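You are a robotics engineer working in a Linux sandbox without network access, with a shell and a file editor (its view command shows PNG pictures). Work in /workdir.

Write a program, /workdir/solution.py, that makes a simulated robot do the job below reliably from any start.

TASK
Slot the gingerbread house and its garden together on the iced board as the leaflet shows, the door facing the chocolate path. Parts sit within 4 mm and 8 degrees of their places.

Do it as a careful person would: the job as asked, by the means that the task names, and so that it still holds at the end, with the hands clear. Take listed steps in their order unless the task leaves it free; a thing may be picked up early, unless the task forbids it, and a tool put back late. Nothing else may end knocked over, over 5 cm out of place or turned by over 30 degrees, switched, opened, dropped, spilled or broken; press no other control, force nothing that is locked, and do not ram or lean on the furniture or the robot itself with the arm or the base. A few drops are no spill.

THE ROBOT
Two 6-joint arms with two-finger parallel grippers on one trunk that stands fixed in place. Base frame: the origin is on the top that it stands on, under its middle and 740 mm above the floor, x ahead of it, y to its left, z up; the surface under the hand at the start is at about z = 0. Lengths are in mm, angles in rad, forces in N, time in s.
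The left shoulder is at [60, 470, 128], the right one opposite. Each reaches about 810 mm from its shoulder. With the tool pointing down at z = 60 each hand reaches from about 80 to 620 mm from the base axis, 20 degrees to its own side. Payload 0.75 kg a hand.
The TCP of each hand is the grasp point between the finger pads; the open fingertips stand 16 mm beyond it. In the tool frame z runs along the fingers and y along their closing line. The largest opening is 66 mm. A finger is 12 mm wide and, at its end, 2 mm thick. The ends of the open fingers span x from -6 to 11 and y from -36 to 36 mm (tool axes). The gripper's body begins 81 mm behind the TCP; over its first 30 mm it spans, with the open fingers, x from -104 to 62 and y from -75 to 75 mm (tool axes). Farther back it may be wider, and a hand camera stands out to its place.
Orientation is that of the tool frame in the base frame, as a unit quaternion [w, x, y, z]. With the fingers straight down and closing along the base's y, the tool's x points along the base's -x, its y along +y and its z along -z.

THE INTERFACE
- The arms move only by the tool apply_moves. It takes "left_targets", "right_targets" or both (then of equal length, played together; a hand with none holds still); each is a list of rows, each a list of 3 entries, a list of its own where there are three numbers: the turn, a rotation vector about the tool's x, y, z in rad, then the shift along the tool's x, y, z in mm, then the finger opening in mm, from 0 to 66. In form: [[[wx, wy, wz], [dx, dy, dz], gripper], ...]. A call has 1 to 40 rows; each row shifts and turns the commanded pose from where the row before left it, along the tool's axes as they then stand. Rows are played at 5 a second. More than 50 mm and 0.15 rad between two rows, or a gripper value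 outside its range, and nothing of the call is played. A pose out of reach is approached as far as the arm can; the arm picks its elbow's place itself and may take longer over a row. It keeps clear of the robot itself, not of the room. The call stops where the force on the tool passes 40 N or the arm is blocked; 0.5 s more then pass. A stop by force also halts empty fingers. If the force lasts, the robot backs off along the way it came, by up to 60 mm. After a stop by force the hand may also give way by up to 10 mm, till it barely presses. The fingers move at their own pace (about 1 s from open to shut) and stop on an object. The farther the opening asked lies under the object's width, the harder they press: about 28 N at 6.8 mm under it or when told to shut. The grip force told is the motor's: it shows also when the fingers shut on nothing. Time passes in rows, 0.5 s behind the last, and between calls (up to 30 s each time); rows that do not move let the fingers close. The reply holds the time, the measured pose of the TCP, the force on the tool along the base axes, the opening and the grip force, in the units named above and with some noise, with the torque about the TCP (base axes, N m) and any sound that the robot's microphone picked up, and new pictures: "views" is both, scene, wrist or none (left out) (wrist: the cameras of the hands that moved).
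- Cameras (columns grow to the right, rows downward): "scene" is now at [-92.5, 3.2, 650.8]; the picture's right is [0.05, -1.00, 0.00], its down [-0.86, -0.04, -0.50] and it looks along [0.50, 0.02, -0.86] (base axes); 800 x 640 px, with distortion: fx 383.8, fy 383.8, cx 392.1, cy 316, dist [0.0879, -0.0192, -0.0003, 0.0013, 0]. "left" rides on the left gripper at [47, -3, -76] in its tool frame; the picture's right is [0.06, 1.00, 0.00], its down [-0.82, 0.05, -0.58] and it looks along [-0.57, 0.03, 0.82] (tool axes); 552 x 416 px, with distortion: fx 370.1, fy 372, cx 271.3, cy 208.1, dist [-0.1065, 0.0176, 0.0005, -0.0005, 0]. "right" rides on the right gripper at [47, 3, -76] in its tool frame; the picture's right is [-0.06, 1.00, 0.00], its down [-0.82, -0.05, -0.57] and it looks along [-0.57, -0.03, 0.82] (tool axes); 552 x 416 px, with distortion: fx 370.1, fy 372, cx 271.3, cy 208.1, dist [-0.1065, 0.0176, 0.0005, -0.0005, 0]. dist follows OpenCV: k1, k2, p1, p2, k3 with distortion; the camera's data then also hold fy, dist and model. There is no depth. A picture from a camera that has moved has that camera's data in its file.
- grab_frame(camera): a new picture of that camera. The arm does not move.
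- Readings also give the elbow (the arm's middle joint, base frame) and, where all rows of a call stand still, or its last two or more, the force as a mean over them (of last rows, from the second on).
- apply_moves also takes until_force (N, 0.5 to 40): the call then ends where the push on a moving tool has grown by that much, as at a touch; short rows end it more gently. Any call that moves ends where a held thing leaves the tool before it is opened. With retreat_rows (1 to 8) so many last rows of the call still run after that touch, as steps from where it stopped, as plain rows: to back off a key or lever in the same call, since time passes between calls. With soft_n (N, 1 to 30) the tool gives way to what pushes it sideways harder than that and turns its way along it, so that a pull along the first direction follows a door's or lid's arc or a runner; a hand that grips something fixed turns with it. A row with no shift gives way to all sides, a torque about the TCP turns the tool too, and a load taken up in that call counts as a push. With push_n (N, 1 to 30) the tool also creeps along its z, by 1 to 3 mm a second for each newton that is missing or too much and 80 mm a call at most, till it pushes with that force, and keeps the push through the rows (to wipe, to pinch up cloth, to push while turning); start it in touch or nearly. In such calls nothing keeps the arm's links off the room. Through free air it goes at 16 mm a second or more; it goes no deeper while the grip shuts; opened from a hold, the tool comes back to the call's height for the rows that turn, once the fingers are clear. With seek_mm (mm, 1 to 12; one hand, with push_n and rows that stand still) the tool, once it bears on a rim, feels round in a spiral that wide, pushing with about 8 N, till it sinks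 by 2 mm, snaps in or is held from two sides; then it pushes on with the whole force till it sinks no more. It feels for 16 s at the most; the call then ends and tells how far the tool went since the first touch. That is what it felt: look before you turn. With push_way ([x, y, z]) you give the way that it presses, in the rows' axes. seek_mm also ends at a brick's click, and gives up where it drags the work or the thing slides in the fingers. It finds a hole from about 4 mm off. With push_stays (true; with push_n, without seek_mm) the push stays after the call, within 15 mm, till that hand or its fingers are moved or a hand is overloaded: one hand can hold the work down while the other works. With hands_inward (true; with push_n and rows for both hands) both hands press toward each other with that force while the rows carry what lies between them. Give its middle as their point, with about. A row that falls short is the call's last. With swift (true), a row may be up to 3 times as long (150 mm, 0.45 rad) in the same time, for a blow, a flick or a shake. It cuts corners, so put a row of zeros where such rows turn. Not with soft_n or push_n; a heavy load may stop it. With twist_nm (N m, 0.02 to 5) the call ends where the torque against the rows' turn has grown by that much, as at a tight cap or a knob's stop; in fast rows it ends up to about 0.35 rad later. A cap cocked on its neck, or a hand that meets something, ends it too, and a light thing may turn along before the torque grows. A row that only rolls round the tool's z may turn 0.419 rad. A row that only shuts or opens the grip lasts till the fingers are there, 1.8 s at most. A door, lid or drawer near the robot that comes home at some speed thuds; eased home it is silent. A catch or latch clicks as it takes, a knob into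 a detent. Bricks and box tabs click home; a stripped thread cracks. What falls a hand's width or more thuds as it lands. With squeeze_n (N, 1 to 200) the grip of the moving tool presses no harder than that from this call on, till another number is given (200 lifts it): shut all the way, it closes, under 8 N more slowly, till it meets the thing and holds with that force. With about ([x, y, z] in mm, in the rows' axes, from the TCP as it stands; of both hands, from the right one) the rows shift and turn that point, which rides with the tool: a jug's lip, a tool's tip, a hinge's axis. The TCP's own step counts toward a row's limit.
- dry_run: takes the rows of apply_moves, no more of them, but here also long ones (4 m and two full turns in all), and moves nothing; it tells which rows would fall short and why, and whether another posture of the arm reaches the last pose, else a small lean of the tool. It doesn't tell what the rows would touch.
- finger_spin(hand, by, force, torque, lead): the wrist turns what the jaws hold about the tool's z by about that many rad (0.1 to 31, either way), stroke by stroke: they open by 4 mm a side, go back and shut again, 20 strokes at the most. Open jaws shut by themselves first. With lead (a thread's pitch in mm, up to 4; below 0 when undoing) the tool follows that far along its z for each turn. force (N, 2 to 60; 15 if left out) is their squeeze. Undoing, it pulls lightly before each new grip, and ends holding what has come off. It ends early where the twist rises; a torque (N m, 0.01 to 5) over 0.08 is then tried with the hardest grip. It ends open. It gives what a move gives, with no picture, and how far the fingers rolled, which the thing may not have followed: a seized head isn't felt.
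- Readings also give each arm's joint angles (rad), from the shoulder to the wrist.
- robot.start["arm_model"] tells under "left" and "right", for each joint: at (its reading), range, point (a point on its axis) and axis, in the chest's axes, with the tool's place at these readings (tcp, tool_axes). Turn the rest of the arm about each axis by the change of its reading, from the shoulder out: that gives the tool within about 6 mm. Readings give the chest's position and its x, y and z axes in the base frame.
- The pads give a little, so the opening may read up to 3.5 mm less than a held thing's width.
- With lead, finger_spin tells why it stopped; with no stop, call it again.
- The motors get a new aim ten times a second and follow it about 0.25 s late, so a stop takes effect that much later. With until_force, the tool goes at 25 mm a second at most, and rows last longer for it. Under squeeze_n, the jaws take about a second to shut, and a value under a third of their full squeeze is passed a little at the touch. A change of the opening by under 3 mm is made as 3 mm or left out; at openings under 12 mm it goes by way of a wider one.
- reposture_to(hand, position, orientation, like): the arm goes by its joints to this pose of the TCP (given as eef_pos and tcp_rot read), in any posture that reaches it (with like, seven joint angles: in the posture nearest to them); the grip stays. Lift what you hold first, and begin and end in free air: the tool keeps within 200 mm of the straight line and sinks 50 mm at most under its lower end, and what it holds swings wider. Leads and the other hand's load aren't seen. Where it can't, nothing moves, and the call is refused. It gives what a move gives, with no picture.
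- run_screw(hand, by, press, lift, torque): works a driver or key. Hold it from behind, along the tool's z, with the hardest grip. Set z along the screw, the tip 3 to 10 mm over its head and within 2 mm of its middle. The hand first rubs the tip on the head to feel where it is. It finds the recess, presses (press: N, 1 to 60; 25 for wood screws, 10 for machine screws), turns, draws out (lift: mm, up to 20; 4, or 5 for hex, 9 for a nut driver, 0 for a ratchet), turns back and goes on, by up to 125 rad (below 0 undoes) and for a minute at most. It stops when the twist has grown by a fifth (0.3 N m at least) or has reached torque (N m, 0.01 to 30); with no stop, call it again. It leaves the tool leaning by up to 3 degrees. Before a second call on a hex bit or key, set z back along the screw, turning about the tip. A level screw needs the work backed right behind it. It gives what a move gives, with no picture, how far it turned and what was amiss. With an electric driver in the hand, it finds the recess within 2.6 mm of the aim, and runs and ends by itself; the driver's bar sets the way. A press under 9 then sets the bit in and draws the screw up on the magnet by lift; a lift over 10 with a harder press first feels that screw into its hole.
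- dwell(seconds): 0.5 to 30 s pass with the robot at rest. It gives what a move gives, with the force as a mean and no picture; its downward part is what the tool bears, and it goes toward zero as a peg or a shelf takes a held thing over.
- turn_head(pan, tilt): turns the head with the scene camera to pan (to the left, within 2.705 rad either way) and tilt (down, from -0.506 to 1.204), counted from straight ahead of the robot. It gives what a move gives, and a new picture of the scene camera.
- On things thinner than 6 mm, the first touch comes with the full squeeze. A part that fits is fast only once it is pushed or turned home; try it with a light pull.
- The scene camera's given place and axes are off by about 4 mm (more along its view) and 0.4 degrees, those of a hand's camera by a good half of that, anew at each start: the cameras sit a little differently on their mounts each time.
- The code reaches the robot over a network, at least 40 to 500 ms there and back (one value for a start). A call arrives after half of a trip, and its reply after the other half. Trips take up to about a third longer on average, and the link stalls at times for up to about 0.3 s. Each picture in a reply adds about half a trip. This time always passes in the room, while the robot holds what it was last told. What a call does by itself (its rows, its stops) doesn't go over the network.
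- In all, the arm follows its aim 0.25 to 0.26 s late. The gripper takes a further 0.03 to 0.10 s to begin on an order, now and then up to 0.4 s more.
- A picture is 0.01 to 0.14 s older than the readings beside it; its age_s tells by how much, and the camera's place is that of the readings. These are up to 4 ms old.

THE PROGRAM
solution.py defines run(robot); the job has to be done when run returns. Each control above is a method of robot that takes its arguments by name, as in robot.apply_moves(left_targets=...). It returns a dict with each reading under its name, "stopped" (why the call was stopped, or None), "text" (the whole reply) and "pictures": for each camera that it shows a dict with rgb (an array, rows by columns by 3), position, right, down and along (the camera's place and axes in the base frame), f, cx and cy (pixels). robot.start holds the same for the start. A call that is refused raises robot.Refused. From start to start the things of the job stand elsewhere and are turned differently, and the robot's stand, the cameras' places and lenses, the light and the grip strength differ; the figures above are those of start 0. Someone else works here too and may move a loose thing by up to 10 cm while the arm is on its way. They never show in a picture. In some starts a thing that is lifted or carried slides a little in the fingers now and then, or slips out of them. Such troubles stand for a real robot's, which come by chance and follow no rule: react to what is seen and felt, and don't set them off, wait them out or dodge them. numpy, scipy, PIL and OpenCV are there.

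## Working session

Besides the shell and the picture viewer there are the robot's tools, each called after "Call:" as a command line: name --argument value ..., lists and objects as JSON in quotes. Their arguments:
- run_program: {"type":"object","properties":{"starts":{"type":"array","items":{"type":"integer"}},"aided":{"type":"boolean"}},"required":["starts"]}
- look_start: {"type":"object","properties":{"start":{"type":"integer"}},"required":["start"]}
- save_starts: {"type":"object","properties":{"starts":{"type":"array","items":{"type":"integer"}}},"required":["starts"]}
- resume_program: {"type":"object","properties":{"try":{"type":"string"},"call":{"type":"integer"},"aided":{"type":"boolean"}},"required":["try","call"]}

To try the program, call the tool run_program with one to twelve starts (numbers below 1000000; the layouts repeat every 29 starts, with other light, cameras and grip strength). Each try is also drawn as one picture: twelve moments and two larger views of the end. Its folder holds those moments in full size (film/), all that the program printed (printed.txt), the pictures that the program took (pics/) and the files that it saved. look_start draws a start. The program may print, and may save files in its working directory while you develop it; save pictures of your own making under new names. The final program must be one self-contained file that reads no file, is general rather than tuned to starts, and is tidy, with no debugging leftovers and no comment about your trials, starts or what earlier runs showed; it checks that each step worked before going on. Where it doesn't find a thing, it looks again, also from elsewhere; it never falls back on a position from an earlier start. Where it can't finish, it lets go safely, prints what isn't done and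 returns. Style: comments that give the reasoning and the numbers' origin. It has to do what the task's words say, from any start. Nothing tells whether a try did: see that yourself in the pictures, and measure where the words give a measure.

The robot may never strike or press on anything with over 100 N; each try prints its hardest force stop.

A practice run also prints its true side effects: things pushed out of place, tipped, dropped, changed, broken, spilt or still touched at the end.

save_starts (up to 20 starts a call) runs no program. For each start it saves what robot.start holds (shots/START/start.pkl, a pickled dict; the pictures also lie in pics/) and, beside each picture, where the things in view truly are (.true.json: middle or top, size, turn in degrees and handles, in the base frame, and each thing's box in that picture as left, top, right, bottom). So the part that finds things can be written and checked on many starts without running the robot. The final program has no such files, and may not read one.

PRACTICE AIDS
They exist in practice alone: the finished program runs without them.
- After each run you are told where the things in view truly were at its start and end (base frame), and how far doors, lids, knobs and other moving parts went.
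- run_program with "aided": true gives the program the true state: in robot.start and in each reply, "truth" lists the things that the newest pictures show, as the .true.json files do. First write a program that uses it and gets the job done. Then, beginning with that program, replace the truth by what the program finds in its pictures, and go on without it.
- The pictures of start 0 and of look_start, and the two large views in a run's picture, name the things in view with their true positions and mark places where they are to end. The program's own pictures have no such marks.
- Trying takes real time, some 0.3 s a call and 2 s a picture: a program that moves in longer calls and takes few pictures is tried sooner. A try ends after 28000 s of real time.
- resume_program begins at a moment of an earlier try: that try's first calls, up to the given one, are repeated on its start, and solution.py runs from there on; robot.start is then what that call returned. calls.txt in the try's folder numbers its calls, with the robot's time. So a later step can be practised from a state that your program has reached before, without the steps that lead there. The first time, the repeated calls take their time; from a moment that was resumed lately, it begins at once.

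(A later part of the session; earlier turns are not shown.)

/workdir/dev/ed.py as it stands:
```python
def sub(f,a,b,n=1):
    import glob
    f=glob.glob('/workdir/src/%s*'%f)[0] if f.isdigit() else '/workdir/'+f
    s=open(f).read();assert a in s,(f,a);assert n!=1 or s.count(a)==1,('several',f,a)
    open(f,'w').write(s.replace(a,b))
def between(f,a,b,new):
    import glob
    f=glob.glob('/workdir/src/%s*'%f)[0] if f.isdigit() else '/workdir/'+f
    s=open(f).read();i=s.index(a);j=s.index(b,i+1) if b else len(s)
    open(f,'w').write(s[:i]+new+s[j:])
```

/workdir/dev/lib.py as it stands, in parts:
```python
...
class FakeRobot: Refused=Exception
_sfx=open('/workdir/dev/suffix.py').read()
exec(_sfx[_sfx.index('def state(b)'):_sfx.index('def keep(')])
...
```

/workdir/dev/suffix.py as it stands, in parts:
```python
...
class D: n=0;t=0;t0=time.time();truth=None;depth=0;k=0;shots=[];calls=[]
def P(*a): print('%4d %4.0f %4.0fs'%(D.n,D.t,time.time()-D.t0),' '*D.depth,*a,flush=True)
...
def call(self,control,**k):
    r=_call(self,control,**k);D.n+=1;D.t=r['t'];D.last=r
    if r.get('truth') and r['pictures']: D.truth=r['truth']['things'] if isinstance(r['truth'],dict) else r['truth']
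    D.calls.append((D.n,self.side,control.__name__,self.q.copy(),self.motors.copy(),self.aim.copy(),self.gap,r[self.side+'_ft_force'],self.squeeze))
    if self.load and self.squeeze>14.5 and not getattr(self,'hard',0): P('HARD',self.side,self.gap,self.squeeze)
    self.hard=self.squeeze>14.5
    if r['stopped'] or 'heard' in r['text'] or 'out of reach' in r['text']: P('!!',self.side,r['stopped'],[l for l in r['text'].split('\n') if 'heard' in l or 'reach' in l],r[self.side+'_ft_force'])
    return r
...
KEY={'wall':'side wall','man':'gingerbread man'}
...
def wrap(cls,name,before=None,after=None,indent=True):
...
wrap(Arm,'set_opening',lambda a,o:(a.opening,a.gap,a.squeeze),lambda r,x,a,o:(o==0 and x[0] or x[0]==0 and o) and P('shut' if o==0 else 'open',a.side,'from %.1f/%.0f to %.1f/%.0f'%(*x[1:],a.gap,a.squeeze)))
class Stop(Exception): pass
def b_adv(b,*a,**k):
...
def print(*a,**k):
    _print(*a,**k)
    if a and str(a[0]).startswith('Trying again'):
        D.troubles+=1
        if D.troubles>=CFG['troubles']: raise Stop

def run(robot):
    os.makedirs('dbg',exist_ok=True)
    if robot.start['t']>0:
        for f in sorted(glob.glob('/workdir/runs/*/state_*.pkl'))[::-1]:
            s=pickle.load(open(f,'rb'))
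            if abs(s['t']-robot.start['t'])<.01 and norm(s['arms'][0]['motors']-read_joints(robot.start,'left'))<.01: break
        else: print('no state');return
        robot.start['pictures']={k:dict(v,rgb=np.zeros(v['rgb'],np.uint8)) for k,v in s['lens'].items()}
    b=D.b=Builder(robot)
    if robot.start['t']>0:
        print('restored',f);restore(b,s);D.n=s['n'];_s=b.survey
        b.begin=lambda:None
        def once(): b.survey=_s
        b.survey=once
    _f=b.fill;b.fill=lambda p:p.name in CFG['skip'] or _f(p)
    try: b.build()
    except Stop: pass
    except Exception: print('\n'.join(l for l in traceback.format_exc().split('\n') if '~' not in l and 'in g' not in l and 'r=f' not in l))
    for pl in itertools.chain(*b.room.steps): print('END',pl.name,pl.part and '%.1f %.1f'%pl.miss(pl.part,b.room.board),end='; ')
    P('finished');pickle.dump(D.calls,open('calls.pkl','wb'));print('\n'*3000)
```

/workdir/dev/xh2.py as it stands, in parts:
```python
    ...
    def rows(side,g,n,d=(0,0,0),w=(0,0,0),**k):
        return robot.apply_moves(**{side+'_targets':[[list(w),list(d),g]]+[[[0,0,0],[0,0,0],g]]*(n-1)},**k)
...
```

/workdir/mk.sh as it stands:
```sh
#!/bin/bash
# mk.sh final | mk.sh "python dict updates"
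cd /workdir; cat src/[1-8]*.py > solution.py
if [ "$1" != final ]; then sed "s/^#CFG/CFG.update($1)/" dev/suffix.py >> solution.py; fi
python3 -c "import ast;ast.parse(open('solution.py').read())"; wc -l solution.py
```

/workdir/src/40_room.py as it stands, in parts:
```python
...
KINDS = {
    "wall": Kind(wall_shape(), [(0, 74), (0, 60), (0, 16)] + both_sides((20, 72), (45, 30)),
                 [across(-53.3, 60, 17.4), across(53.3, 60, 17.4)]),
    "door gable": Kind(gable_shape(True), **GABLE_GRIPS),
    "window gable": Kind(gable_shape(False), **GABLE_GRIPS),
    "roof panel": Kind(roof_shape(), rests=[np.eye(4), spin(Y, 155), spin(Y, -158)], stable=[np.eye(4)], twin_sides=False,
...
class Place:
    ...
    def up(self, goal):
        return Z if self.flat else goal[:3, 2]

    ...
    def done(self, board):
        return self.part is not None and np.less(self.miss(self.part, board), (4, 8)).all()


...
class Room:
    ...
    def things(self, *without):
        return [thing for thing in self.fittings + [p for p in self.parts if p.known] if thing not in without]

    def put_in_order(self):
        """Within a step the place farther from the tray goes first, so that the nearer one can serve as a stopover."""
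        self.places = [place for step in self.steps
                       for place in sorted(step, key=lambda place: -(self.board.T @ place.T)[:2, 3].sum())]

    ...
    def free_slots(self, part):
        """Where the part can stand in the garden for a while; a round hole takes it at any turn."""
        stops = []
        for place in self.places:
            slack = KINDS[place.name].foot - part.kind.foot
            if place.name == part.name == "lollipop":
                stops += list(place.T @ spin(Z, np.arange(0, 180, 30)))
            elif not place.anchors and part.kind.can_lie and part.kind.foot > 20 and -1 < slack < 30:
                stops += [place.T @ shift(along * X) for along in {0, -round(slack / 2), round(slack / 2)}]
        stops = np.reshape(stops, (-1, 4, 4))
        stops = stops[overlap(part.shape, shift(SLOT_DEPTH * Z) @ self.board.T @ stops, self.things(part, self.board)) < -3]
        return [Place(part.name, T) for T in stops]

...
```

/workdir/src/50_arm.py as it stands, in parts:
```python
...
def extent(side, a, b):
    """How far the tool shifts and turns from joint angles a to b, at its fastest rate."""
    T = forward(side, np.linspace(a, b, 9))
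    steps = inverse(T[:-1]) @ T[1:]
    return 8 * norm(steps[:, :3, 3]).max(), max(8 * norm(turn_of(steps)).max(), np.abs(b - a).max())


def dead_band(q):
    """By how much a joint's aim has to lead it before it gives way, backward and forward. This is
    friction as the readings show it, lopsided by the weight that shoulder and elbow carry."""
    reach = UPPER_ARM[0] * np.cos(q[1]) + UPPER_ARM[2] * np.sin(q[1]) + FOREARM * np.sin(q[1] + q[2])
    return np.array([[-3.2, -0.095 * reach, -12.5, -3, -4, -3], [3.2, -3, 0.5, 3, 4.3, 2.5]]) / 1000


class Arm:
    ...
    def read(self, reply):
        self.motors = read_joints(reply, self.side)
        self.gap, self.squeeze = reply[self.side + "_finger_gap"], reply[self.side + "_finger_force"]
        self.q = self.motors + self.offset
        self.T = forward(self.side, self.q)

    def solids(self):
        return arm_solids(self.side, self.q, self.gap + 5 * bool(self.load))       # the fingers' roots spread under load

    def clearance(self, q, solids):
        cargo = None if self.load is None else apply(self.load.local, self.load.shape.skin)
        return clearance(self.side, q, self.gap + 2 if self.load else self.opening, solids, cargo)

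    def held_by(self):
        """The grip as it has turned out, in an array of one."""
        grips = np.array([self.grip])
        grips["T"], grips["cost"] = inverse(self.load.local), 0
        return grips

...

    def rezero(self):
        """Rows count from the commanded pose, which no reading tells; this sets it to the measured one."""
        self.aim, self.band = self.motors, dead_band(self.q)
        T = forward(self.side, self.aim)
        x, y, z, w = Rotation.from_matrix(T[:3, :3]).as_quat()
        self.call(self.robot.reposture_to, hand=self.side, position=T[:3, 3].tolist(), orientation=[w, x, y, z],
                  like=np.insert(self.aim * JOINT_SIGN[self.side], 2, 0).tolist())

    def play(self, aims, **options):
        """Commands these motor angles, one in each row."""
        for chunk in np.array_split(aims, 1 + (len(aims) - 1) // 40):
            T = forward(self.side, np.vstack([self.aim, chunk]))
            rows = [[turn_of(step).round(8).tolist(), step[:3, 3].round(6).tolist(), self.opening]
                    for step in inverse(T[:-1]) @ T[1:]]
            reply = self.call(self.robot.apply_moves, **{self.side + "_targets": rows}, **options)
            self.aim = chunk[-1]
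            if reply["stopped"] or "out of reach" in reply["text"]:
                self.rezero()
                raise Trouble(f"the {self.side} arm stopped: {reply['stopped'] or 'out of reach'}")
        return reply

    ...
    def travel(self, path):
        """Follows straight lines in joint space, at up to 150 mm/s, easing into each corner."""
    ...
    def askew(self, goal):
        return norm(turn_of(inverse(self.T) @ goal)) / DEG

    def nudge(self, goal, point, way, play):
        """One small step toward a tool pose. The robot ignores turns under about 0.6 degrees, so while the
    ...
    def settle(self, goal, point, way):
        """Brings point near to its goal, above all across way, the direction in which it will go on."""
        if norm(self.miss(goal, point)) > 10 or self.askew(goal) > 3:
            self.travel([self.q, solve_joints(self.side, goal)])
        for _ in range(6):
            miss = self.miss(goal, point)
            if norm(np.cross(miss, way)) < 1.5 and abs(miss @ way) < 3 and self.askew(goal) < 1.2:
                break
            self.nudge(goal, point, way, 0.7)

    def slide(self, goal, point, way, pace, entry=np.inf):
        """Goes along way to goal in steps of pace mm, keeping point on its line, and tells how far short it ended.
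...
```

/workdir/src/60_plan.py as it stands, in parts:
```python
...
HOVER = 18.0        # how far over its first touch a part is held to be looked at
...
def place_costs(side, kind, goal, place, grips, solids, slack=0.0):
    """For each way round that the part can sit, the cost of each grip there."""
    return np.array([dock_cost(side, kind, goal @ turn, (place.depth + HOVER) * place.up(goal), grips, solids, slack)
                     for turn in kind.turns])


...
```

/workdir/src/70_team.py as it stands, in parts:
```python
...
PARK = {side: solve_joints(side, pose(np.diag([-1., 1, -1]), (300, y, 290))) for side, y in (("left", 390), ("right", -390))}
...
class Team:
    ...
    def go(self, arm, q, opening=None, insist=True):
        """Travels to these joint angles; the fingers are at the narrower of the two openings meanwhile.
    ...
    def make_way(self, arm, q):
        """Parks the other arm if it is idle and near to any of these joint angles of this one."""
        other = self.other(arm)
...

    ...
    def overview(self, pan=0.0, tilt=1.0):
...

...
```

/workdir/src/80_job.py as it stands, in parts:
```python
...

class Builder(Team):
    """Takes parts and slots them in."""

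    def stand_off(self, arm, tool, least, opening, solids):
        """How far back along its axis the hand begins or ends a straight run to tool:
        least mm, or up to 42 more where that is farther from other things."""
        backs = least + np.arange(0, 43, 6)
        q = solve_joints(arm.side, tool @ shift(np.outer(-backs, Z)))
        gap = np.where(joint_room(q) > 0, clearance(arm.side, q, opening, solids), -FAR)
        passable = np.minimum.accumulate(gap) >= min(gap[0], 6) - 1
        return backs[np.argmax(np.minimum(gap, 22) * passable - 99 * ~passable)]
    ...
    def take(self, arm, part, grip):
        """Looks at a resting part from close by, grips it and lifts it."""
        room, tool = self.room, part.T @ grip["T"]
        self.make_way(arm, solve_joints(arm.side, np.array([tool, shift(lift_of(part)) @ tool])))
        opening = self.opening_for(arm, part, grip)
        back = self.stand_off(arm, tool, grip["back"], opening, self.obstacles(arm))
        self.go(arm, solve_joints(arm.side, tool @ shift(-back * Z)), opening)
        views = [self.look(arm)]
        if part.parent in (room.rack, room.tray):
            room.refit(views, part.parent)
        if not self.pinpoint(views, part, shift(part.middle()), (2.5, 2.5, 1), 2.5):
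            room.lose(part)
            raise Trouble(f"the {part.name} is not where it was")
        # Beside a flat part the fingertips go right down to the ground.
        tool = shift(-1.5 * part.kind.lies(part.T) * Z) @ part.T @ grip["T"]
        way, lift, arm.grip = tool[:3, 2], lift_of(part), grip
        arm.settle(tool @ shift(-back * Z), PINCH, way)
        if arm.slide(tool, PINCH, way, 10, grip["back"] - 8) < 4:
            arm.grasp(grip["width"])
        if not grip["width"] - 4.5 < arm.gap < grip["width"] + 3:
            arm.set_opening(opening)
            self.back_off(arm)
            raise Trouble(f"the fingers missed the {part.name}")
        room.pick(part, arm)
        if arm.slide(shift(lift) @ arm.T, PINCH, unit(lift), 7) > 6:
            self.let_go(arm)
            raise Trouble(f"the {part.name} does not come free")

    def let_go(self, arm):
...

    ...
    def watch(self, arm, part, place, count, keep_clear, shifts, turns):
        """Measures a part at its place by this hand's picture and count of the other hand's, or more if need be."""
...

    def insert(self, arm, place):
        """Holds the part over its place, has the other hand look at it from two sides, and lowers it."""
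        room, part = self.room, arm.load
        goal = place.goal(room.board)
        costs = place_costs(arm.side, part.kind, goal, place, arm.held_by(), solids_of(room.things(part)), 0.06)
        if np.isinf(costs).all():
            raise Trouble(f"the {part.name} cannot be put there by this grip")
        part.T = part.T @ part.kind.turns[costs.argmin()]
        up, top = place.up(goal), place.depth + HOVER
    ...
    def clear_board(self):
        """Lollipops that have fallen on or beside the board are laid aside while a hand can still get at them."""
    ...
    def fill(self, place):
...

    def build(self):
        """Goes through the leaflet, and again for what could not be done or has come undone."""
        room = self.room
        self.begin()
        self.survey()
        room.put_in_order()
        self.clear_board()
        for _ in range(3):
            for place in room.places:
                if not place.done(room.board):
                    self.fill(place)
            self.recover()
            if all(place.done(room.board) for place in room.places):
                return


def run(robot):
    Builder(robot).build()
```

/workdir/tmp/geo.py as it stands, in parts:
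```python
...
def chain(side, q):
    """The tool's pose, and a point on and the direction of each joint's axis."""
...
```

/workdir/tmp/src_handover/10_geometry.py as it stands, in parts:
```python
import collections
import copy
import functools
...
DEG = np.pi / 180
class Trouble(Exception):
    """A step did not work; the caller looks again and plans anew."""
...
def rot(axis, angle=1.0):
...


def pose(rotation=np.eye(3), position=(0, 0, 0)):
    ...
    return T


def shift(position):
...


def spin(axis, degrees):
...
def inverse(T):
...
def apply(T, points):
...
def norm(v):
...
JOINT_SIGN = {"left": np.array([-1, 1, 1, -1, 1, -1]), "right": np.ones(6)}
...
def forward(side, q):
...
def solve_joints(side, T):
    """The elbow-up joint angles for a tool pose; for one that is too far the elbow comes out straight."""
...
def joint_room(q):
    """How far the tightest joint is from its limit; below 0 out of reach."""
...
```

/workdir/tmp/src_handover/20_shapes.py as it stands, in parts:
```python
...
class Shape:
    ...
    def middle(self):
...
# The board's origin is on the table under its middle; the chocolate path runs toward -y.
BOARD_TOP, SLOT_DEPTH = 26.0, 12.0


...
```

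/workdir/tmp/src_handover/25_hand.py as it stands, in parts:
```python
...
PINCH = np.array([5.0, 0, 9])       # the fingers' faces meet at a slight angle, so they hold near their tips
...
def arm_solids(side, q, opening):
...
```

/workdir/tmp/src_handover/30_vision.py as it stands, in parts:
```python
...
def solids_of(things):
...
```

```bash
cd /workdir && cat dev/ed.py && cat > tmp/e.py <<'EOF'
from ed import *
between('50','    def rezero(self):','    def play(self','''    def rezero(self):
        """Rows count from the commanded pose, which no reading tells and which drifts by a millimetre
        every few hundred rows. This sets it anew, to where the joints rest; if refused, it stays as it is."""
        aim = self.motors + dead_band(self.q).mean(0)
        T = forward(self.side, aim)
        x, y, z, w = Rotation.from_matrix(T[:3, :3]).as_quat()
        with contextlib.suppress(Trouble):
            self.call(self.robot.reposture_to, hand=self.side, position=T[:3, 3].tolist(), orientation=[w, x, y, z],
                      like=np.insert(aim * JOINT_SIGN[self.side], 2, 0).tolist())
            self.aim, self.band = aim, dead_band(self.q)

''')
sub('50','''                self.rezero()
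                raise Trouble''','''                self.aim = self.motors
                self.rezero()
                raise Trouble''')
sub('50','''            self.travel([self.q, solve_joints(self.side, goal)])
        for _ in range(6):''','''            self.travel([self.q, solve_joints(self.side, goal)])
        self.rezero()
        for _ in range(6):''')
sub('10','import copy','import contextlib\nimport copy')
sub('40','''                stops += [place.T @ shift(along * X) for along in {0, -round(slack / 2), round(slack / 2)}]''',
'''                spare = max(round(slack / 2) - 3, 0)
                stops += [place.T @ shift(along * X) for along in {0, -spare, spare}]''')
sub('80','''

class Builder(Team):''','''

class Descent:
    """A held part's way down into its place, by the latest measure of both."""

    def __init__(self, arm, place, board):
        self.arm, self.part, self.place, self.board = arm, arm.load, place, board
        self.up, self.top = place.up(place.goal(board)), place.depth + HOVER
        self.brink = min(self.top - 6, place.entry + 12)        # the height at which it is lined up

    def point(self):
        return apply(self.part.local, self.place.point)

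    def tool(self, height, move=np.eye(4)):
        """The tool's pose with the part so high over its place, and moved so in its own axes."""
        return shift(height * self.up) @ self.place.goal(self.board) @ move @ inverse(self.part.local)

    def miss(self):
        return self.arm.miss(self.tool(0), self.point())

    def rise_to(self, height):
        self.arm.slide(shift((height + self.miss() @ self.up) * self.up) @ self.arm.T, self.point(), self.up, 7)

    def sink(self, height, move):
        return self.arm.slide(self.tool(height, move), self.point(), -self.up, 5, self.place.entry - height)

    def straight(self, aside):
        self.arm.settle(self.tool(self.brink, aside), self.point(), self.up)
        self.sink(0, aside)

    def corner_first(self, aside, tilt):
        """A slot leaves 0.5 mm at each end. A long foot that meets the bevel there swings in the fingers toward
        that end and jams. So the low corner goes 4 mm below the bevel, 2.5 mm from its end, and then up against it."""
        arm, point, height = self.arm, self.point(), SLOT_DEPTH - BEVEL
        sense, drop = np.sign(tilt), self.part.kind.foot / 2 * np.sin(abs(tilt) * DEG)
        short, long = (aside @ shift(along * sense * X) @ spin(Y, tilt) for along in (-2, 1.5))
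        arm.settle(self.tool(self.brink, short), point, self.up)
        if arm.slide(self.tool(height, short), point, -self.up, 5, BEVEL + drop) > 2.5:
            return
        arm.slide(self.tool(height, long), point, sense * self.place.goal(self.board)[:3, 0], 3)
        # As the part comes level the hand turns on by 3 mm at the foot, which keeps the corner against that end.
        pinch = apply(inverse(self.part.local), PINCH)
        swing = shift(pinch) @ pose(rot(Y, -3 * sense / pinch[2])) @ shift(-pinch)
        level = aside @ shift(0.5 * sense * X) @ swing
        ends = solve_joints(arm.side, np.array([self.tool(height, long), self.tool(4, level)]))
        for q in np.linspace(*ends, int(extent(arm.side, *ends)[1] / (2 * DEG)) + 2)[1:]:
            arm.nudge(forward(arm.side, q), point, self.up, 0)
        self.sink(0, level)
        self.part.T = self.part.T @ inverse(swing)


class Builder(Team):''')
between('80','    def insert(self, arm, place):','        self.let_go(arm)\n        if not self.measure','''    def tilt_for(self, way):
        """The tilt in degrees, to the roomier side, that puts the corners of a long foot
        up to 8.6 mm apart in height; 0 where the part is to go in straight."""
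        arm, part, place = way.arm, way.part, way.place
        pinch = apply(inverse(part.local), PINCH)
        if place.flat or place.anchors or part.kind.foot < 40 or arm.grip["width"] != 8 or pinch[2] < 25:
            return 0
        tilts = np.array([-1, 1]) * min(8.6 / part.kind.foot / DEG, 8)
        q = solve_joints(arm.side, way.tool(SLOT_DEPTH - BEVEL, spin(Y, tilts)))
        space = np.minimum(clearance(arm.side, q, arm.gap, solids_of(self.room.things(part))), 100 * joint_room(q) + 6)
        return tilts[space.argmax()] * (space.max() > 1)

    def insert(self, arm, place):
        """Holds the part over its place, has the other hand look at it from two sides, and lowers it."""
        room, part = self.room, arm.load
        goal = place.goal(room.board)
        costs = place_costs(arm.side, part.kind, goal, place, arm.held_by(), solids_of(room.things(part)), 0.06)
        if np.isinf(costs).all():
            raise Trouble(f"the {part.name} cannot be put there by this grip")
        part.T = part.T @ part.kind.turns[costs.argmin()]
        way = Descent(arm, place, room.board)
        tilt = self.tilt_for(way)
        course = solve_joints(arm.side, np.array([way.tool(way.top), way.tool(0), way.tool(way.brink, spin(Y, tilt)),
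                                                  way.tool(0) @ shift(-(arm.grip["back"] + 30) * Z)]))
        self.make_way(arm, course)
        self.go(arm, course[0])
        sweep = [solid for q in course[1:] for solid in arm_solids(arm.side, q, arm.gap + 17)] + part.solids(goal)
        self.watch(arm, part, place, 2, sweep, *IN_HAND)
        try:
            entered = False
            for attempt, hop in enumerate(HOPS):
                aside = shift(np.r_[hop, 0] * (not place.flat))
                if entered:
                    way.sink(0, np.eye(4))
                elif tilt:
                    way.corner_first(aside, tilt)
                else:
                    way.straight(aside)
                self.watch(arm, part, place, 1, sweep, 1.5, 3)
                short = way.miss() @ -way.up
                if short < 2 and norm(way.miss()) < (4 if place in room.places else 8):
                    break
                # Once it has entered, it may only have slid in the fingers.
                entered = not entered and short < place.entry - 4 and arm.askew(way.tool(0)) < 3.5
                if not entered:
                    way.rise_to(way.brink)
                    self.watch(arm, part, place, 2, sweep, 1.5, 3)
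            else:
                raise Trouble(f"the {part.name} does not go in")
        except Trouble:
            way.rise_to(way.top)
            raise
''')
sub('20','BOARD_TOP, SLOT_DEPTH = 26.0, 12.0','BOARD_TOP, SLOT_DEPTH = 26.0, 12.0\nBEVEL = 2.4                 # how far down a slot\'s mouth narrows, by 2 mm all round')
EOF
./py tmp/e.py && python3 - <<'EOF'
s=open('/workdir/dev/suffix.py').read()
s=s.replace("class Stop(Exception)","wrap(Descent,'corner_first',lambda w,a,t:P('corner first %.1f'%t))\nwrap(Arm,'rezero',lambda a:a.aim,lambda r,x,a:a.aim is x and P('!! rezero refused'))\nclass Stop(Exception)")
open('/workdir/dev/suffix.py','w').write(s)
EOF
./mk.sh "verbose=0,troubles=6"
```

```text
def sub(f,a,b,n=1):
    import glob
    f=glob.glob('/workdir/src/%s*'%f)[0] if f.isdigit() else '/workdir/'+f
    s=open(f).read();assert a in s,(f,a);assert n!=1 or s.count(a)==1,('several',f,a)
    open(f,'w').write(s.replace(a,b))
def between(f,a,b,new):
    import glob
    f=glob.glob('/workdir/src/%s*'%f)[0] if f.isdigit() else '/workdir/'+f
    s=open(f).read();i=s.index(a);j=s.index(b,i+1) if b else len(s)
    open(f,'w').write(s[:i]+new+s[j:])
2350 solution.py
```

```bash
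cd /workdir && cat > tmp/e.py <<'EOF'
from ed import *
between('80','    def build(self):',None,'''    def build(self):
        """Goes through the leaflet, and again for what could not be done or has come undone."""
        room = self.room
        retry(self.begin)
        retry(self.survey)
        room.put_in_order()
        self.clear_board()
        for _ in range(3):
            for place in room.places:
                if not place.done(room.board):
                    self.fill(place)
            retry(self.recover)
            if all(place.done(room.board) for place in room.places):
                return

    def withdraw(self):
        """Ends with empty hands, well clear of the work."""
        for arm in self.arms:
            with contextlib.suppress(Trouble):
                if arm.load:
                    retry(self.lay_down, arm)
                retry(self.go, arm, PARK[arm.side], 66)


def retry(step, *arguments):
    for _ in range(2):
        try:
            return step(*arguments)
        except Trouble as trouble:
            print(f"Trying again: {trouble}.")
    return step(*arguments)


def run(robot):
    builder = Builder(robot)
    try:
        builder.build()
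    except Trouble as trouble:
        print(f"Giving up: {trouble}.")
    builder.withdraw()
    missing = [place.name for place in builder.room.places if not place.done(builder.room.board)]
    print("Not in place: " + ", ".join(missing) + "." if missing else "The house and its garden are built.")
''')
s=open('/workdir/dev/suffix.py').read()
s=s.replace("    try: b.build()\n","    try: b.build();b.withdraw()\n")
s=s.replace("    P('finished')","""    try:
        for pan in (0,): b.overview(pan)
        t=next(t for t in D.truth if 'iced' in t['name']);B=level(*t['centre'][:2],0,t['yaw']);print('\\nTRUE',end=' ')
        for pl in itertools.chain(*b.room.steps):
            m=apply(B@pl.T,KINDS[pl.name].shape.middle());c=[t['centre']-m for t in D.truth if KEY.get(pl.name,pl.name) in t['name']]
            e=min(c,key=norm) if c else None;print(pl.name[:4],'?' if e is None else '%.1f'%norm(e) if norm(e)<2 else B[:3,:3].T@e,end='; ')
    except Exception as e: print(repr(e))
    print();P('finished')""")
s=s.replace("print('\\n'*3000)","print('\\n'*3000)")
open('/workdir/dev/suffix.py','w').write(s)
EOF
./py tmp/e.py; ./mk.sh "verbose=0,troubles=6"; cat > sm <<'EOF'
#!/bin/bash
# sm RUN : summary of the troubles in each start of a run
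cd /workdir; for d in runs/$1*; do echo "== $d"; grep -v '^$' $d/printed.txt | grep -E "${P:-Trying|!!|HARD|LOSE|slide|LAY|SHOVE|shoved|END|TRUE|finished|Error|File|Giving}" | cut -c1-${W:-260} | tail -${N:-40}; done
EOF
chmod +x sm
```

```text
2381 solution.py
```

Call:
run_program --starts '[0,3,7,14]' --aided true

```text
start 0: the program ran to its end; ended at 2373 s after 1535 calls; force stops 0; side effects: none; picture: runs/058_start0/film.png
truly, at the start (base frame, mm): iced house board middle [325.0, 35.0, 13.0], turned -90.0 degrees; gingerbread side wall middle [299.0, 388.0, 54.0], turned -80.0 degrees; door gable middle [348.0, 396.0, 67.0], turned -80.0 degrees; gingerbread roof panel middle [265.0, -364.0, 32.0], turned 7.0 degrees; biscuit tree middle [418.0, 286.0, 56.0], turned -80.0 degrees; biscuit fence middle [399.0, -218.0, 33.0], turned -83.0 degrees; lollipop middle [267.0, -155.0, 5.0], turned 137.0 degrees; gingerbread side wall middle [250.0, 379.0, 54.0], turned -80.0 degrees; window gable middle [398.0, 405.0, 67.0], turned -80.0 degrees; gingerbread roof panel middle [384.0, -349.0, 32.0], turned 7.0 degrees; biscuit tree middle [369.0, 278.0, 56.0], turned -80.0 degrees; biscuit fence middle [349.0, -224.0, 33.0], turned -83.0 degrees; lollipop middle [390.0, -118.0, 31.0], turned 138.0 degrees; gingerbread chimney middle [295.0, -227.0, 41.0], turned -94.0 degrees; gingerbread man middle [319.0, 269.0, 54.0], turned -80.0 degrees; biscuit snowman middle [270.0, 261.0, 54.0], turned -80.0 degrees
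truly, at the end (base frame, mm): iced house board middle [325.0, 35.0, 13.0], turned -90.0 degrees; gingerbread side wall middle [359.0, -10.0, 60.0], turned -180.0 degrees; door gable middle [320.0, 35.0, 85.0], turned 90.0 degrees; gingerbread roof panel middle [361.0, -11.0, 127.0], turned -90.0 degrees; biscuit tree middle [385.0, 151.0, 62.0], turned -89.0 degrees; biscuit fence middle [225.0, 133.0, 39.0], turned -90.0 degrees; lollipop middle [251.0, 2.0, 51.0], turned 91.0 degrees; gingerbread side wall middle [359.0, 80.0, 60.0], turned -180.0 degrees; window gable middle [399.0, 35.0, 85.0], turned -90.0 degrees; gingerbread roof panel middle [360.0, 82.0, 127.0], turned 90.0 degrees; biscuit tree middle [385.0, -81.0, 62.0], turned -89.0 degrees; biscuit fence middle [225.0, -63.0, 39.0], turned 90.0 degrees; lollipop middle [250.0, 68.0, 51.0], turned 90.0 degrees; gingerbread chimney middle [359.0, 35.0, 165.0], turned -90.0 degrees; gingerbread man middle [280.0, 147.0, 60.0], turned -91.0 degrees; biscuit snowman middle [280.0, -77.0, 60.0], turned -90.0 degrees

start 3: the program ran to its end; ended at 4216 s after 2861 calls; force stops 0; side effects: gb fence broken; gb fence is still touched; picture: runs/058_start3/film.png
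truly, at the start (base frame, mm): iced house board middle [347.0, 32.0, 13.0], turned 83.0 degrees; gingerbread side wall middle [337.0, 394.0, 54.0], turned -92.0 degrees; door gable middle [387.0, 393.0, 67.0], turned -92.0 degrees; gingerbread roof panel middle [268.0, -385.0, 32.0], turned 3.0 degrees; biscuit tree middle [434.0, 272.0, 56.0], turned -92.0 degrees; biscuit fence middle [411.0, -250.0, 33.0], turned -87.0 degrees; lollipop middle [305.0, -227.0, 45.0], turned -87.0 degrees; gingerbread side wall middle [287.0, 396.0, 54.0], turned -92.0 degrees; window gable middle [437.0, 392.0, 67.0], turned -92.0 degrees; gingerbread roof panel middle [415.0, -404.0, 32.0], turned 178.0 degrees; biscuit tree middle [384.0, 273.0, 56.0], turned -92.0 degrees; biscuit fence middle [361.0, -253.0, 33.0], turned -87.0 degrees; lollipop middle [308.0, -280.0, 45.0], turned -87.0 degrees; gingerbread chimney middle [256.0, -228.0, 41.0], turned -77.0 degrees; gingerbread man middle [334.0, 274.0, 54.0], turned -92.0 degrees; biscuit snowman middle [284.0, 276.0, 54.0], turned -92.0 degrees
truly, at the end (base frame, mm): iced house board middle [347.0, 32.0, 13.0], turned 83.0 degrees; gingerbread side wall middle [306.0, -9.0, 60.0], turned 173.0 degrees; door gable middle [351.0, 30.0, 85.0], turned 83.0 degrees; gingerbread roof panel middle [306.0, -11.0, 127.0], turned -97.0 degrees; biscuit tree middle [302.0, 155.0, 62.0], turned -97.0 degrees; biscuit fence middle [458.0, 121.0, 55.0], turned 80.0 degrees; lollipop middle [417.0, -13.0, 51.0], turned -97.0 degrees; gingerbread side wall middle [317.0, 80.0, 60.0], turned -7.0 degrees; window gable middle [272.0, 40.0, 85.0], turned -97.0 degrees; gingerbread roof panel middle [316.0, 81.0, 127.0], turned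 84.0 degrees; biscuit tree middle [273.0, -76.0, 62.0], turned -96.0 degrees; biscuit fence middle [-14654.0, 10048.0, -60715.0], turned -97.0 degrees; lollipop middle [426.0, 58.0, 51.0], turned -94.0 degrees; gingerbread chimney middle [323.0, 34.0, 165.0], turned -97.0 degrees; gingerbread man middle [377.0, -85.0, 60.0], turned -97.0 degrees; biscuit snowman middle [405.0, 137.0, 60.0], turned 83.0 degrees

start 7: the program ran to its end; ended at 2067 s after 1103 calls; force stops 0; side effects: gb snowman broken; picture: runs/058_start7/film.png
truly, at the start (base frame, mm): iced house board middle [315.0, -4.0, 13.0], turned -1.0 degrees; gingerbread side wall middle [313.0, 364.0, 54.0], turned -98.0 degrees; door gable middle [363.0, 357.0, 67.0], turned -98.0 degrees; gingerbread roof panel middle [265.0, -325.0, 32.0], turned 0.0 degrees; biscuit tree middle [397.0, 232.0, 56.0], turned -98.0 degrees; biscuit fence middle [415.0, -197.0, 33.0], turned -90.0 degrees; lollipop middle [310.0, -169.0, 45.0], turned -90.0 degrees; gingerbread side wall middle [264.0, 370.0, 54.0], turned -98.0 degrees; window gable middle [412.0, 351.0, 67.0], turned -98.0 degrees; gingerbread roof panel middle [385.0, -325.0, 32.0], turned 0.0 degrees; biscuit tree middle [347.0, 238.0, 56.0], turned -98.0 degrees; biscuit fence middle [365.0, -197.0, 33.0], turned -90.0 degrees; lollipop middle [268.0, -135.0, 11.0], turned -119.0 degrees; gingerbread chimney middle [483.0, -150.0, 19.0], turned 9.0 degrees; gingerbread man middle [297.0, 245.0, 54.0], turned -98.0 degrees; biscuit snowman middle [248.0, 251.0, 54.0], turned -98.0 degrees
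truly, at the end (base frame, mm): iced house board middle [315.0, -4.0, 13.0], turned -1.0 degrees; gingerbread side wall middle [270.0, 31.0, 60.0], turned -91.0 degrees; door gable middle [314.0, -8.0, 85.0], turned 180.0 degrees; gingerbread roof panel middle [268.0, 31.0, 127.0], turned 179.0 degrees; biscuit tree middle [432.0, 54.0, 62.0], turned -1.0 degrees; biscuit fence middle [414.0, -229.0, 33.0], turned -92.0 degrees; lollipop middle [311.0, -202.0, 45.0], turned -92.0 degrees; gingerbread side wall middle [360.0, 31.0, 60.0], turned 89.0 degrees; window gable middle [315.0, 71.0, 85.0], turned -1.0 degrees; gingerbread roof panel middle [361.0, 31.0, 127.0], turned -1.0 degrees; biscuit tree middle [200.0, 57.0, 62.0], turned 179.0 degrees; biscuit fence middle [364.0, -229.0, 33.0], turned -92.0 degrees; lollipop middle [275.0, -136.0, 5.0], turned -106.0 degrees; gingerbread chimney middle [315.0, 31.0, 165.0], turned 179.0 degrees; gingerbread man middle [297.0, 245.0, 54.0], turned -98.0 degrees; biscuit snowman middle [-14655.0, 14044.0, -60694.0], turned -99.0 degrees

start 14: the program ran to its end; ended at 2221 s after 1510 calls; force stops 0; side effects: none; picture: runs/058_start14/film.png
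truly, at the start (base frame, mm): iced house board middle [272.0, 21.0, 13.0], turned 177.0 degrees; gingerbread side wall middle [334.0, 363.0, 54.0], turned -99.0 degrees; door gable middle [384.0, 355.0, 67.0], turned -99.0 degrees; gingerbread roof panel middle [274.0, -381.0, 32.0], turned 17.0 degrees; biscuit tree middle [414.0, 229.0, 56.0], turned -99.0 degrees; biscuit fence middle [381.0, -216.0, 33.0], turned -73.0 degrees; lollipop middle [273.0, -219.0, 45.0], turned -73.0 degrees; gingerbread side wall middle [285.0, 371.0, 54.0], turned -99.0 degrees; window gable middle [433.0, 348.0, 67.0], turned -99.0 degrees; gingerbread roof panel middle [389.0, -347.0, 32.0], turned 17.0 degrees; biscuit tree middle [365.0, 237.0, 56.0], turned -99.0 degrees; biscuit fence middle [333.0, -230.0, 33.0], turned -73.0 degrees; lollipop middle [288.0, -270.0, 45.0], turned -73.0 degrees; gingerbread chimney middle [239.0, -237.0, 41.0], turned 11.0 degrees; gingerbread man middle [316.0, 245.0, 54.0], turned -99.0 degrees; biscuit snowman middle [266.0, 253.0, 54.0], turned -99.0 degrees
truly, at the end (base frame, mm): iced house board middle [272.0, 21.0, 13.0], turned 177.0 degrees; gingerbread side wall middle [225.0, -11.0, 60.0], turned -93.0 degrees; door gable middle [272.0, 26.0, 85.0], turned 176.0 degrees; gingerbread roof panel middle [224.0, -12.0, 127.0], turned 176.0 degrees; biscuit tree middle [384.0, -45.0, 62.0], turned 176.0 degrees; biscuit fence middle [376.0, 115.0, 39.0], turned 177.0 degrees; lollipop middle [241.0, 99.0, 51.0], turned 175.0 degrees; gingerbread side wall middle [315.0, -16.0, 60.0], turned 87.0 degrees; window gable middle [267.0, -53.0, 85.0], turned -4.0 degrees; gingerbread roof panel middle [316.0, -16.0, 127.0], turned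 -4.0 degrees; biscuit tree middle [153.0, -32.0, 62.0], turned -4.0 degrees; biscuit fence middle [181.0, 127.0, 39.0], turned -3.0 degrees; lollipop middle [313.0, 94.0, 51.0], turned 178.0 degrees; gingerbread chimney middle [270.0, -13.0, 165.0], turned -4.0 degrees; gingerbread man middle [387.0, 59.0, 60.0], turned 177.0 degrees; biscuit snowman middle [163.0, 73.0, 60.0], turned -2.0 degrees
```

```bash
cd /workdir && ./sm 058
```

```text
== runs/058_start0
  67  233  161s   LOSE roof panel
 350  672  444s   slide left 36 in 8, short 4.8, aside 0.2 f [-5.7, 8.7, -3.7]
END wall 1.1 0.1; END wall 0.8 0.3; END door gable 0.9 0.5; END window gable 2.1 0.6; END roof panel 0.5 0.9; END roof panel 1.1 0.5; END chimney 1.7 0.5; END tree 0.7 1.3; END tree 0.5 1.0; END man 0.4 1.1; END snowman 0.8 0.3; END lollipop 3.8 6.8; END lolli
TRUE wall 1.0; wall 1.0; door 0.5; wind 1.1; roof 1.1; roof 0.8; chim 1.2; tree 0.5; tree 0.5; man 0.6; snow 0.5; loll [ 3.  -0.   0.5]; loll [-3.   1.   0.5]; fenc 0.0; fenc 0.0; 
1535 2373 1355s  finished
== runs/058_start14
 971 1472  903s   slide left 24 in 9, short 1.7, aside 1.4 f [1.6, -8.3, 8.0]
 975 1476  907s   slide left 2 in 3, short 2.1, aside 1.0 f [3.0, -12.0, 0.7]
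 998 1496  921s   slide left 23 in 13, short 2.1, aside 1.0 f [-0.8, -3.8, 10.5]
1466 2173 1308s    slide left 4 in 4, short 1.8, aside 0.9 f [-2.6, -2.5, 0.0]
END wall 1.6 0.4; END wall 1.2 0.4; END door gable 2.7 0.3; END window gable 1.6 1.3; END roof panel 2.7 0.5; END roof panel 1.8 1.6; END chimney 2.5 1.8; END tree 0.9 1.3; END tree 2.0 1.1; END man 0.8 0.9; END snowman 1.7 1.7; END lollipop 0.7 1.3; END lolli
TRUE wall 0.3; wall 0.6; door 0.6; wind 1.5; roof 0.6; roof 0.6; chim 1.1; tree 0.9; tree 1.0; man 1.4; snow 1.4; loll 1.2; loll 1.7; fenc 1.2; fenc 1.9; 
1510 2221 1334s  finished
== runs/058_start3
2165 3164 1945s    HARD left 7.0 14.6
2173 3170 1950s    slide left 8 in 3, short 7.9, aside 0.9 f [9.2, -5.7, 10.4]
2196 3197 1966s     HARD left 7.4 14.6
2214 3211 1978s    slide left 7 in 3, short 6.6, aside 0.7 f [7.8, -5.4, 16.0]
2232 3228 1989s    slide left 12 in 6, short 3.2, aside 0.8 f [17.2, -19.0, 1.9]
2237 3232 1993s    HARD left 7.0 14.6
2239 3234 1993s    HARD left 7.0 14.7
2249 3243 1999s    slide left 12 in 6, short 5.8, aside 0.6 f [11.3, -13.4, 2.8]
2267 3257 2009s    slide left 15 in 9, short 6.2, aside 1.0 f [16.2, -17.3, 4.1]
2277 3265 2014s   slide left 8 in 9, short 3.1, aside 0.1 f [-1.4, 1.4, 0.3]
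2283 3270 2017s     HARD left 7.0 14.7
2293 3278 2023s    slide left 12 in 13, short 5.9, aside 0.9 f [-14.8, 15.9, 2.4]
2297 3281 2025s    HARD left 7.0 14.6
2300 3284 2026s    HARD left 7.0 14.9
Trying again: the fence does not go in.
2310 3306 2041s    HARD left 7.0 14.7
2339 3399 2093s    HARD left 7.0 14.8
2346 3424 2108s     HARD left 7.0 14.6
2355 3447 2125s  LAY DOWN left
2378 3468 2136s    HARD left 7.4 14.6
2380 3470 2137s    HARD left 7.8 15.6
2383 3472 2138s   slide left 120 in 27, short 12.7, aside 0.7 f [-2.2, 8.1, 10.8]
2383 3472 2138s   LOSE fence
Trying again: no fence can be brought to its place.
2743 4120 2473s    slide left 4 in 3, short 3.6, aside 1.4 f [-12.5, 15.1, 5.9]
2747 4123 2477s   slide left 4 in 3, short 4.7, aside 3.8 f [16.2, -18.6, 0.7]
2751 4127 2481s   slide left 19 in 3, short 19.3, aside 1.3 f [3.6, -6.1, 4.9]
2786 4155 2503s    slide left 8 in 3, short 8.9, aside 4.0 f [18.0, -14.3, 1.5]
2791 4159 2508s   slide left 11 in 4, short 8.8, aside 1.2 f [-3.9, 5.1, 1.8]
2805 4171 2517s    slide left 3 in 4, short 2.0, aside 1.6 f [16.8, -21.3, 0.4]
2821 4184 2531s    slide left 8 in 3, short 7.7, aside 1.2 f [-2.1, 4.7, 6.1]
2825 4187 2536s   slide left 15 in 3, short 15.7, aside 0.2 f [12.1, -12.4, 5.0]
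2827 4190 2538s     !! rezero refused
2837 4198 2546s    slide left 4 in 3, short 3.9, aside 0.3 f [-6.0, 8.5, 3.9]
2850 4208 2557s    slide left 9 in 3, short 9.3, aside 1.9 f [-2.7, 5.8, 3.5]
2858 4215 2564s   slide left 16 in 4, short 12.1, aside 2.8 f [2.0, -1.6, 3.8]
Trying again: the fence does not go in.
END wall 1.0 0.5; END wall 0.7 0.2; END door gable 1.5 0.4; END window gable 1.9 0.2; END roof panel 1.9 0.5; END roof panel 2.0 0.5; END chimney 1.0 0.8; END tree 1.3 0.4; END tree 2.1 1.0; END man 0.7 0.9; END snowman 0.4 0.4; END lollipop 2.8 1.6; END lolli
TRUE wall 1.0; wall 1.2; door 1.8; wind 1.4; roof [-1.4  1.7  0.3]; roof 1.5; chim [ -0.9 -10.9  -0.6]; tree 0.6; tree 0.9; man 1.2; snow 0.9; loll 0.5; loll 0.8; fenc [199.9   0.7  16. ]; fenc [ 3.9  0.7 16. ]; 
2859 4216 2565s  finished
== runs/058_start7
  62  238  171s  SHOVE [ 268.  -137.9   10.4]
 108  310  203s   LOSE lollipop
 108  310  203s  shoved True [ 364.4 -230.1]
 136  378  245s   slide right 42 in 11, short 2.0, aside 2.2 f [1.8, -0.4, 18.9]
Trying again: the fingers missed the lollipop.
 228  524  316s   slide right 42 in 10, short 4.8, aside 1.3 f [-1.7, -7.5, 13.7]
Trying again: the fingers missed the lollipop.
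 240  542  327s  SHOVE [ 274.8 -139.4    4.2]
 240  542  327s  shoved False [ 364.4 -232.7]
Trying again: no lollipop can be brought to its place.
 242  547  333s  SHOVE [ 274.8 -139.4    4.2]
 242  547  333s  shoved False [ 364.5 -232.7]
Trying again: no lollipop can be brought to its place.
 989 1744  963s    !! left None ['heard: crash'] [0.1, 0.1, -6.4]
Trying again: the snowman is not seen where it should be.
1011 1806 1002s   LAY DOWN left
1044 1858 1023s    LOSE snowman
Trying again: no snowman can be brought to its place.
END wall 1.1 0.3; END wall 2.0 0.5; END door gable 1.7 1.3; END window gable 1.5 1.1; END roof panel 1.5 0.2; END roof panel 1.7 0.4; END chimney 0.8 1.5; END tree 1.2 0.4; END tree 0.6 1.0; END man None; END snowman None; END lollipop None; END lollipop None;
TRUE wall 1.0; wall 1.0; door 1.4; wind 1.4; roof 1.2; roof 1.6; chim 0.9; tree 1.1; tree 0.5; man [ 89.7 293.6  -5.4]; snow [-15324.8  13829.6 -60753.5]; loll [ -1.7 -57.7 -45.5]; loll [-73.7 -57.7 -45.5]; fenc [ 150.9 -124.1   -6. ]; fenc [   4.9 -123.2   -6
1103 2066 1110s  finished
```

```bash
cd /workdir && grep -v '^$' runs/058_start7/printed.txt | awk '$1>=950 && $1<=1012' | cut -c1-220; grep -v '^$' runs/058_start7/printed.txt | awk '$1>=55 && $1<=242' | grep -v fitting | cut -c1-200
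```

```text
 986 1740  961s   shut left from 10.2/0 to 7.8/10
 989 1744  963s    !! left None ['heard: crash'] [0.1, 0.1, -6.4]
 992 1747  964s  INSERT left snowman [-112.  -45.   14.]
 999 1772  979s    pin snowman False 0.21/27 0.00/98 0.02/105 moved [-0.  0.  0.] [ 0. -0.  0.] est-true [ 14856.9 -14093.5  60780.6] tilt 0/1 yaw -1/-99
1001 1776  982s    pin snowman False 0.18/26 0.01/98 0.02/105 0.02/105 moved [0. 0. 0.] [-0. -0.  0.] est-true [ 14857.  -14093.5  60780.7] tilt 0/1 yaw -1/-99
1003 1780  985s    pin snowman False 0.15/26 0.01/98 0.01/106 0.01/105 0.02/105 moved [0. 0. 0.] [0. 0. 0.] est-true [ 14857.1 -14093.5  60780.9] tilt 0/1 yaw -1/-99
1003 1780  985s  RECOVER
1006 1791  990s   fitting board True [314.  -6.] -0.8 0.73/60
1006 1791  990s   fitting leaflet True [ 515.  -297.8] -92.2 0.55/588
1006 1791  991s   fitting rack True [362.2 354.2] -97.6 0.51/4
1006 1791  991s   fitting tray True [ 364.2 -232.8] -91.3 0.58/486
1011 1806 1002s   in hand False [0.1 0.3 0.5] [-0. -0.  0.]
1011 1806 1002s   LAY DOWN left
  55  217  140s   find lollipop 0.50 [ 309.5 -169.4   43.9] est-true [-0.5 -0.4 -1.1] tilt 6/0 yaw -92/-90 3s
  57  224  145s   find lollipop 0.63 [ 309.7 -171.9   43.7] est-true [-0.3 -2.9 -1.3] tilt 1/0 yaw -89/-90 2s
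  57  224  145s  identify at [ 288.1 -144.5   15. ]
  61  235  151s   find lollipop 0.79 [ 268.  -137.9   10.4] est-true [-0.  -2.9 -0.6] tilt 80/78 yaw -116/-119 2s
  62  238  153s  overview chi 0.35/67
  62  238  171s  route lollipop None inf   18s
  62  238  171s  SHOVE [ 268.  -137.9   10.4]
  65  261  177s   shut right from 65.9/0 to 0.0/0
 108  310  203s   LOSE lollipop
 108  310  203s  shoved True [ 364.4 -230.1]
 110  316  206s  overview lol 0.40/88
 110  316  206s  identify at [ 280.9 -146.    15. ]
 114  327  210s   open right from 0.0/0 to 65.6/0
 117  334  215s   find lollipop 0.83 [ 266.9 -142.9    4. ] est-true [-1.1 -2.9 -1. ] tilt 89/90 yaw 76/-104 2s
 118  337  217s  overview chi 0.36/88
 118  337  231s  route lollipop right 14.3 [-1.  4. 33.] w6 z[ 0.3 -1.   0. ] b24 ('via', True, array([ 143.2, -211.6,    3.3])) 14s
 118  337  231s  TAKE right lollipop [-1.  4. 33.] w6 z[ 0.3 -1.   0. ] b24
 123  363  239s   pin lollipop True 0.92/55 moved [ 1.1 -0.6 -0. ] [-0.5  0.8  0.3] est-true [ 0.  -3.5 -1.1] tilt 90/90 yaw 77/-104
 136  378  245s   slide right 42 in 11, short 2.0, aside 2.2 f [1.8, -0.4, 18.9]
 199  468  279s   shut right from 13.1/0 to 0.0/17
 202  472  280s   open right from 0.0/17 to 14.1/0
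 210  481  283s  RECOVER
 213  489  289s   overview lol 0.34/96
 213  489  303s  route lollipop right 14.1 [-1.  4. 33.] w6 z[ 0.3 -1.   0. ] b24 ('via', True, array([ 143.2, -211.6,    3.3])) 14s
 213  489  303s  TAKE right lollipop [-1.  4. 33.] w6 z[ 0.3 -1.   0. ] b24
 215  509  309s   pin lollipop True 0.95/53 moved [6.9 3.8 0.2] [-0.2  0.5 -2.1] est-true [-0.2 -3.4 -0.8] tilt 90/90 yaw 74/-106
 228  524  316s   slide right 42 in 10, short 4.8, aside 1.3 f [-1.7, -7.5, 13.7]
 237  534  320s  RECOVER
 240  542  325s   overview
 240  542  327s  route lollipop None inf   1s
 240  542  327s  SHOVE [ 274.8 -139.4    4.2]
 240  542  327s  shoved False [ 364.4 -232.7]
 240  542  327s  RECOVER
 242  547  331s   overview
 242  547  333s  route lollipop None inf   1s
 242  547  333s  SHOVE [ 274.8 -139.4    4.2]
 242  547  333s  shoved False [ 364.5 -232.7]
 242  547  333s  RECOVER
```

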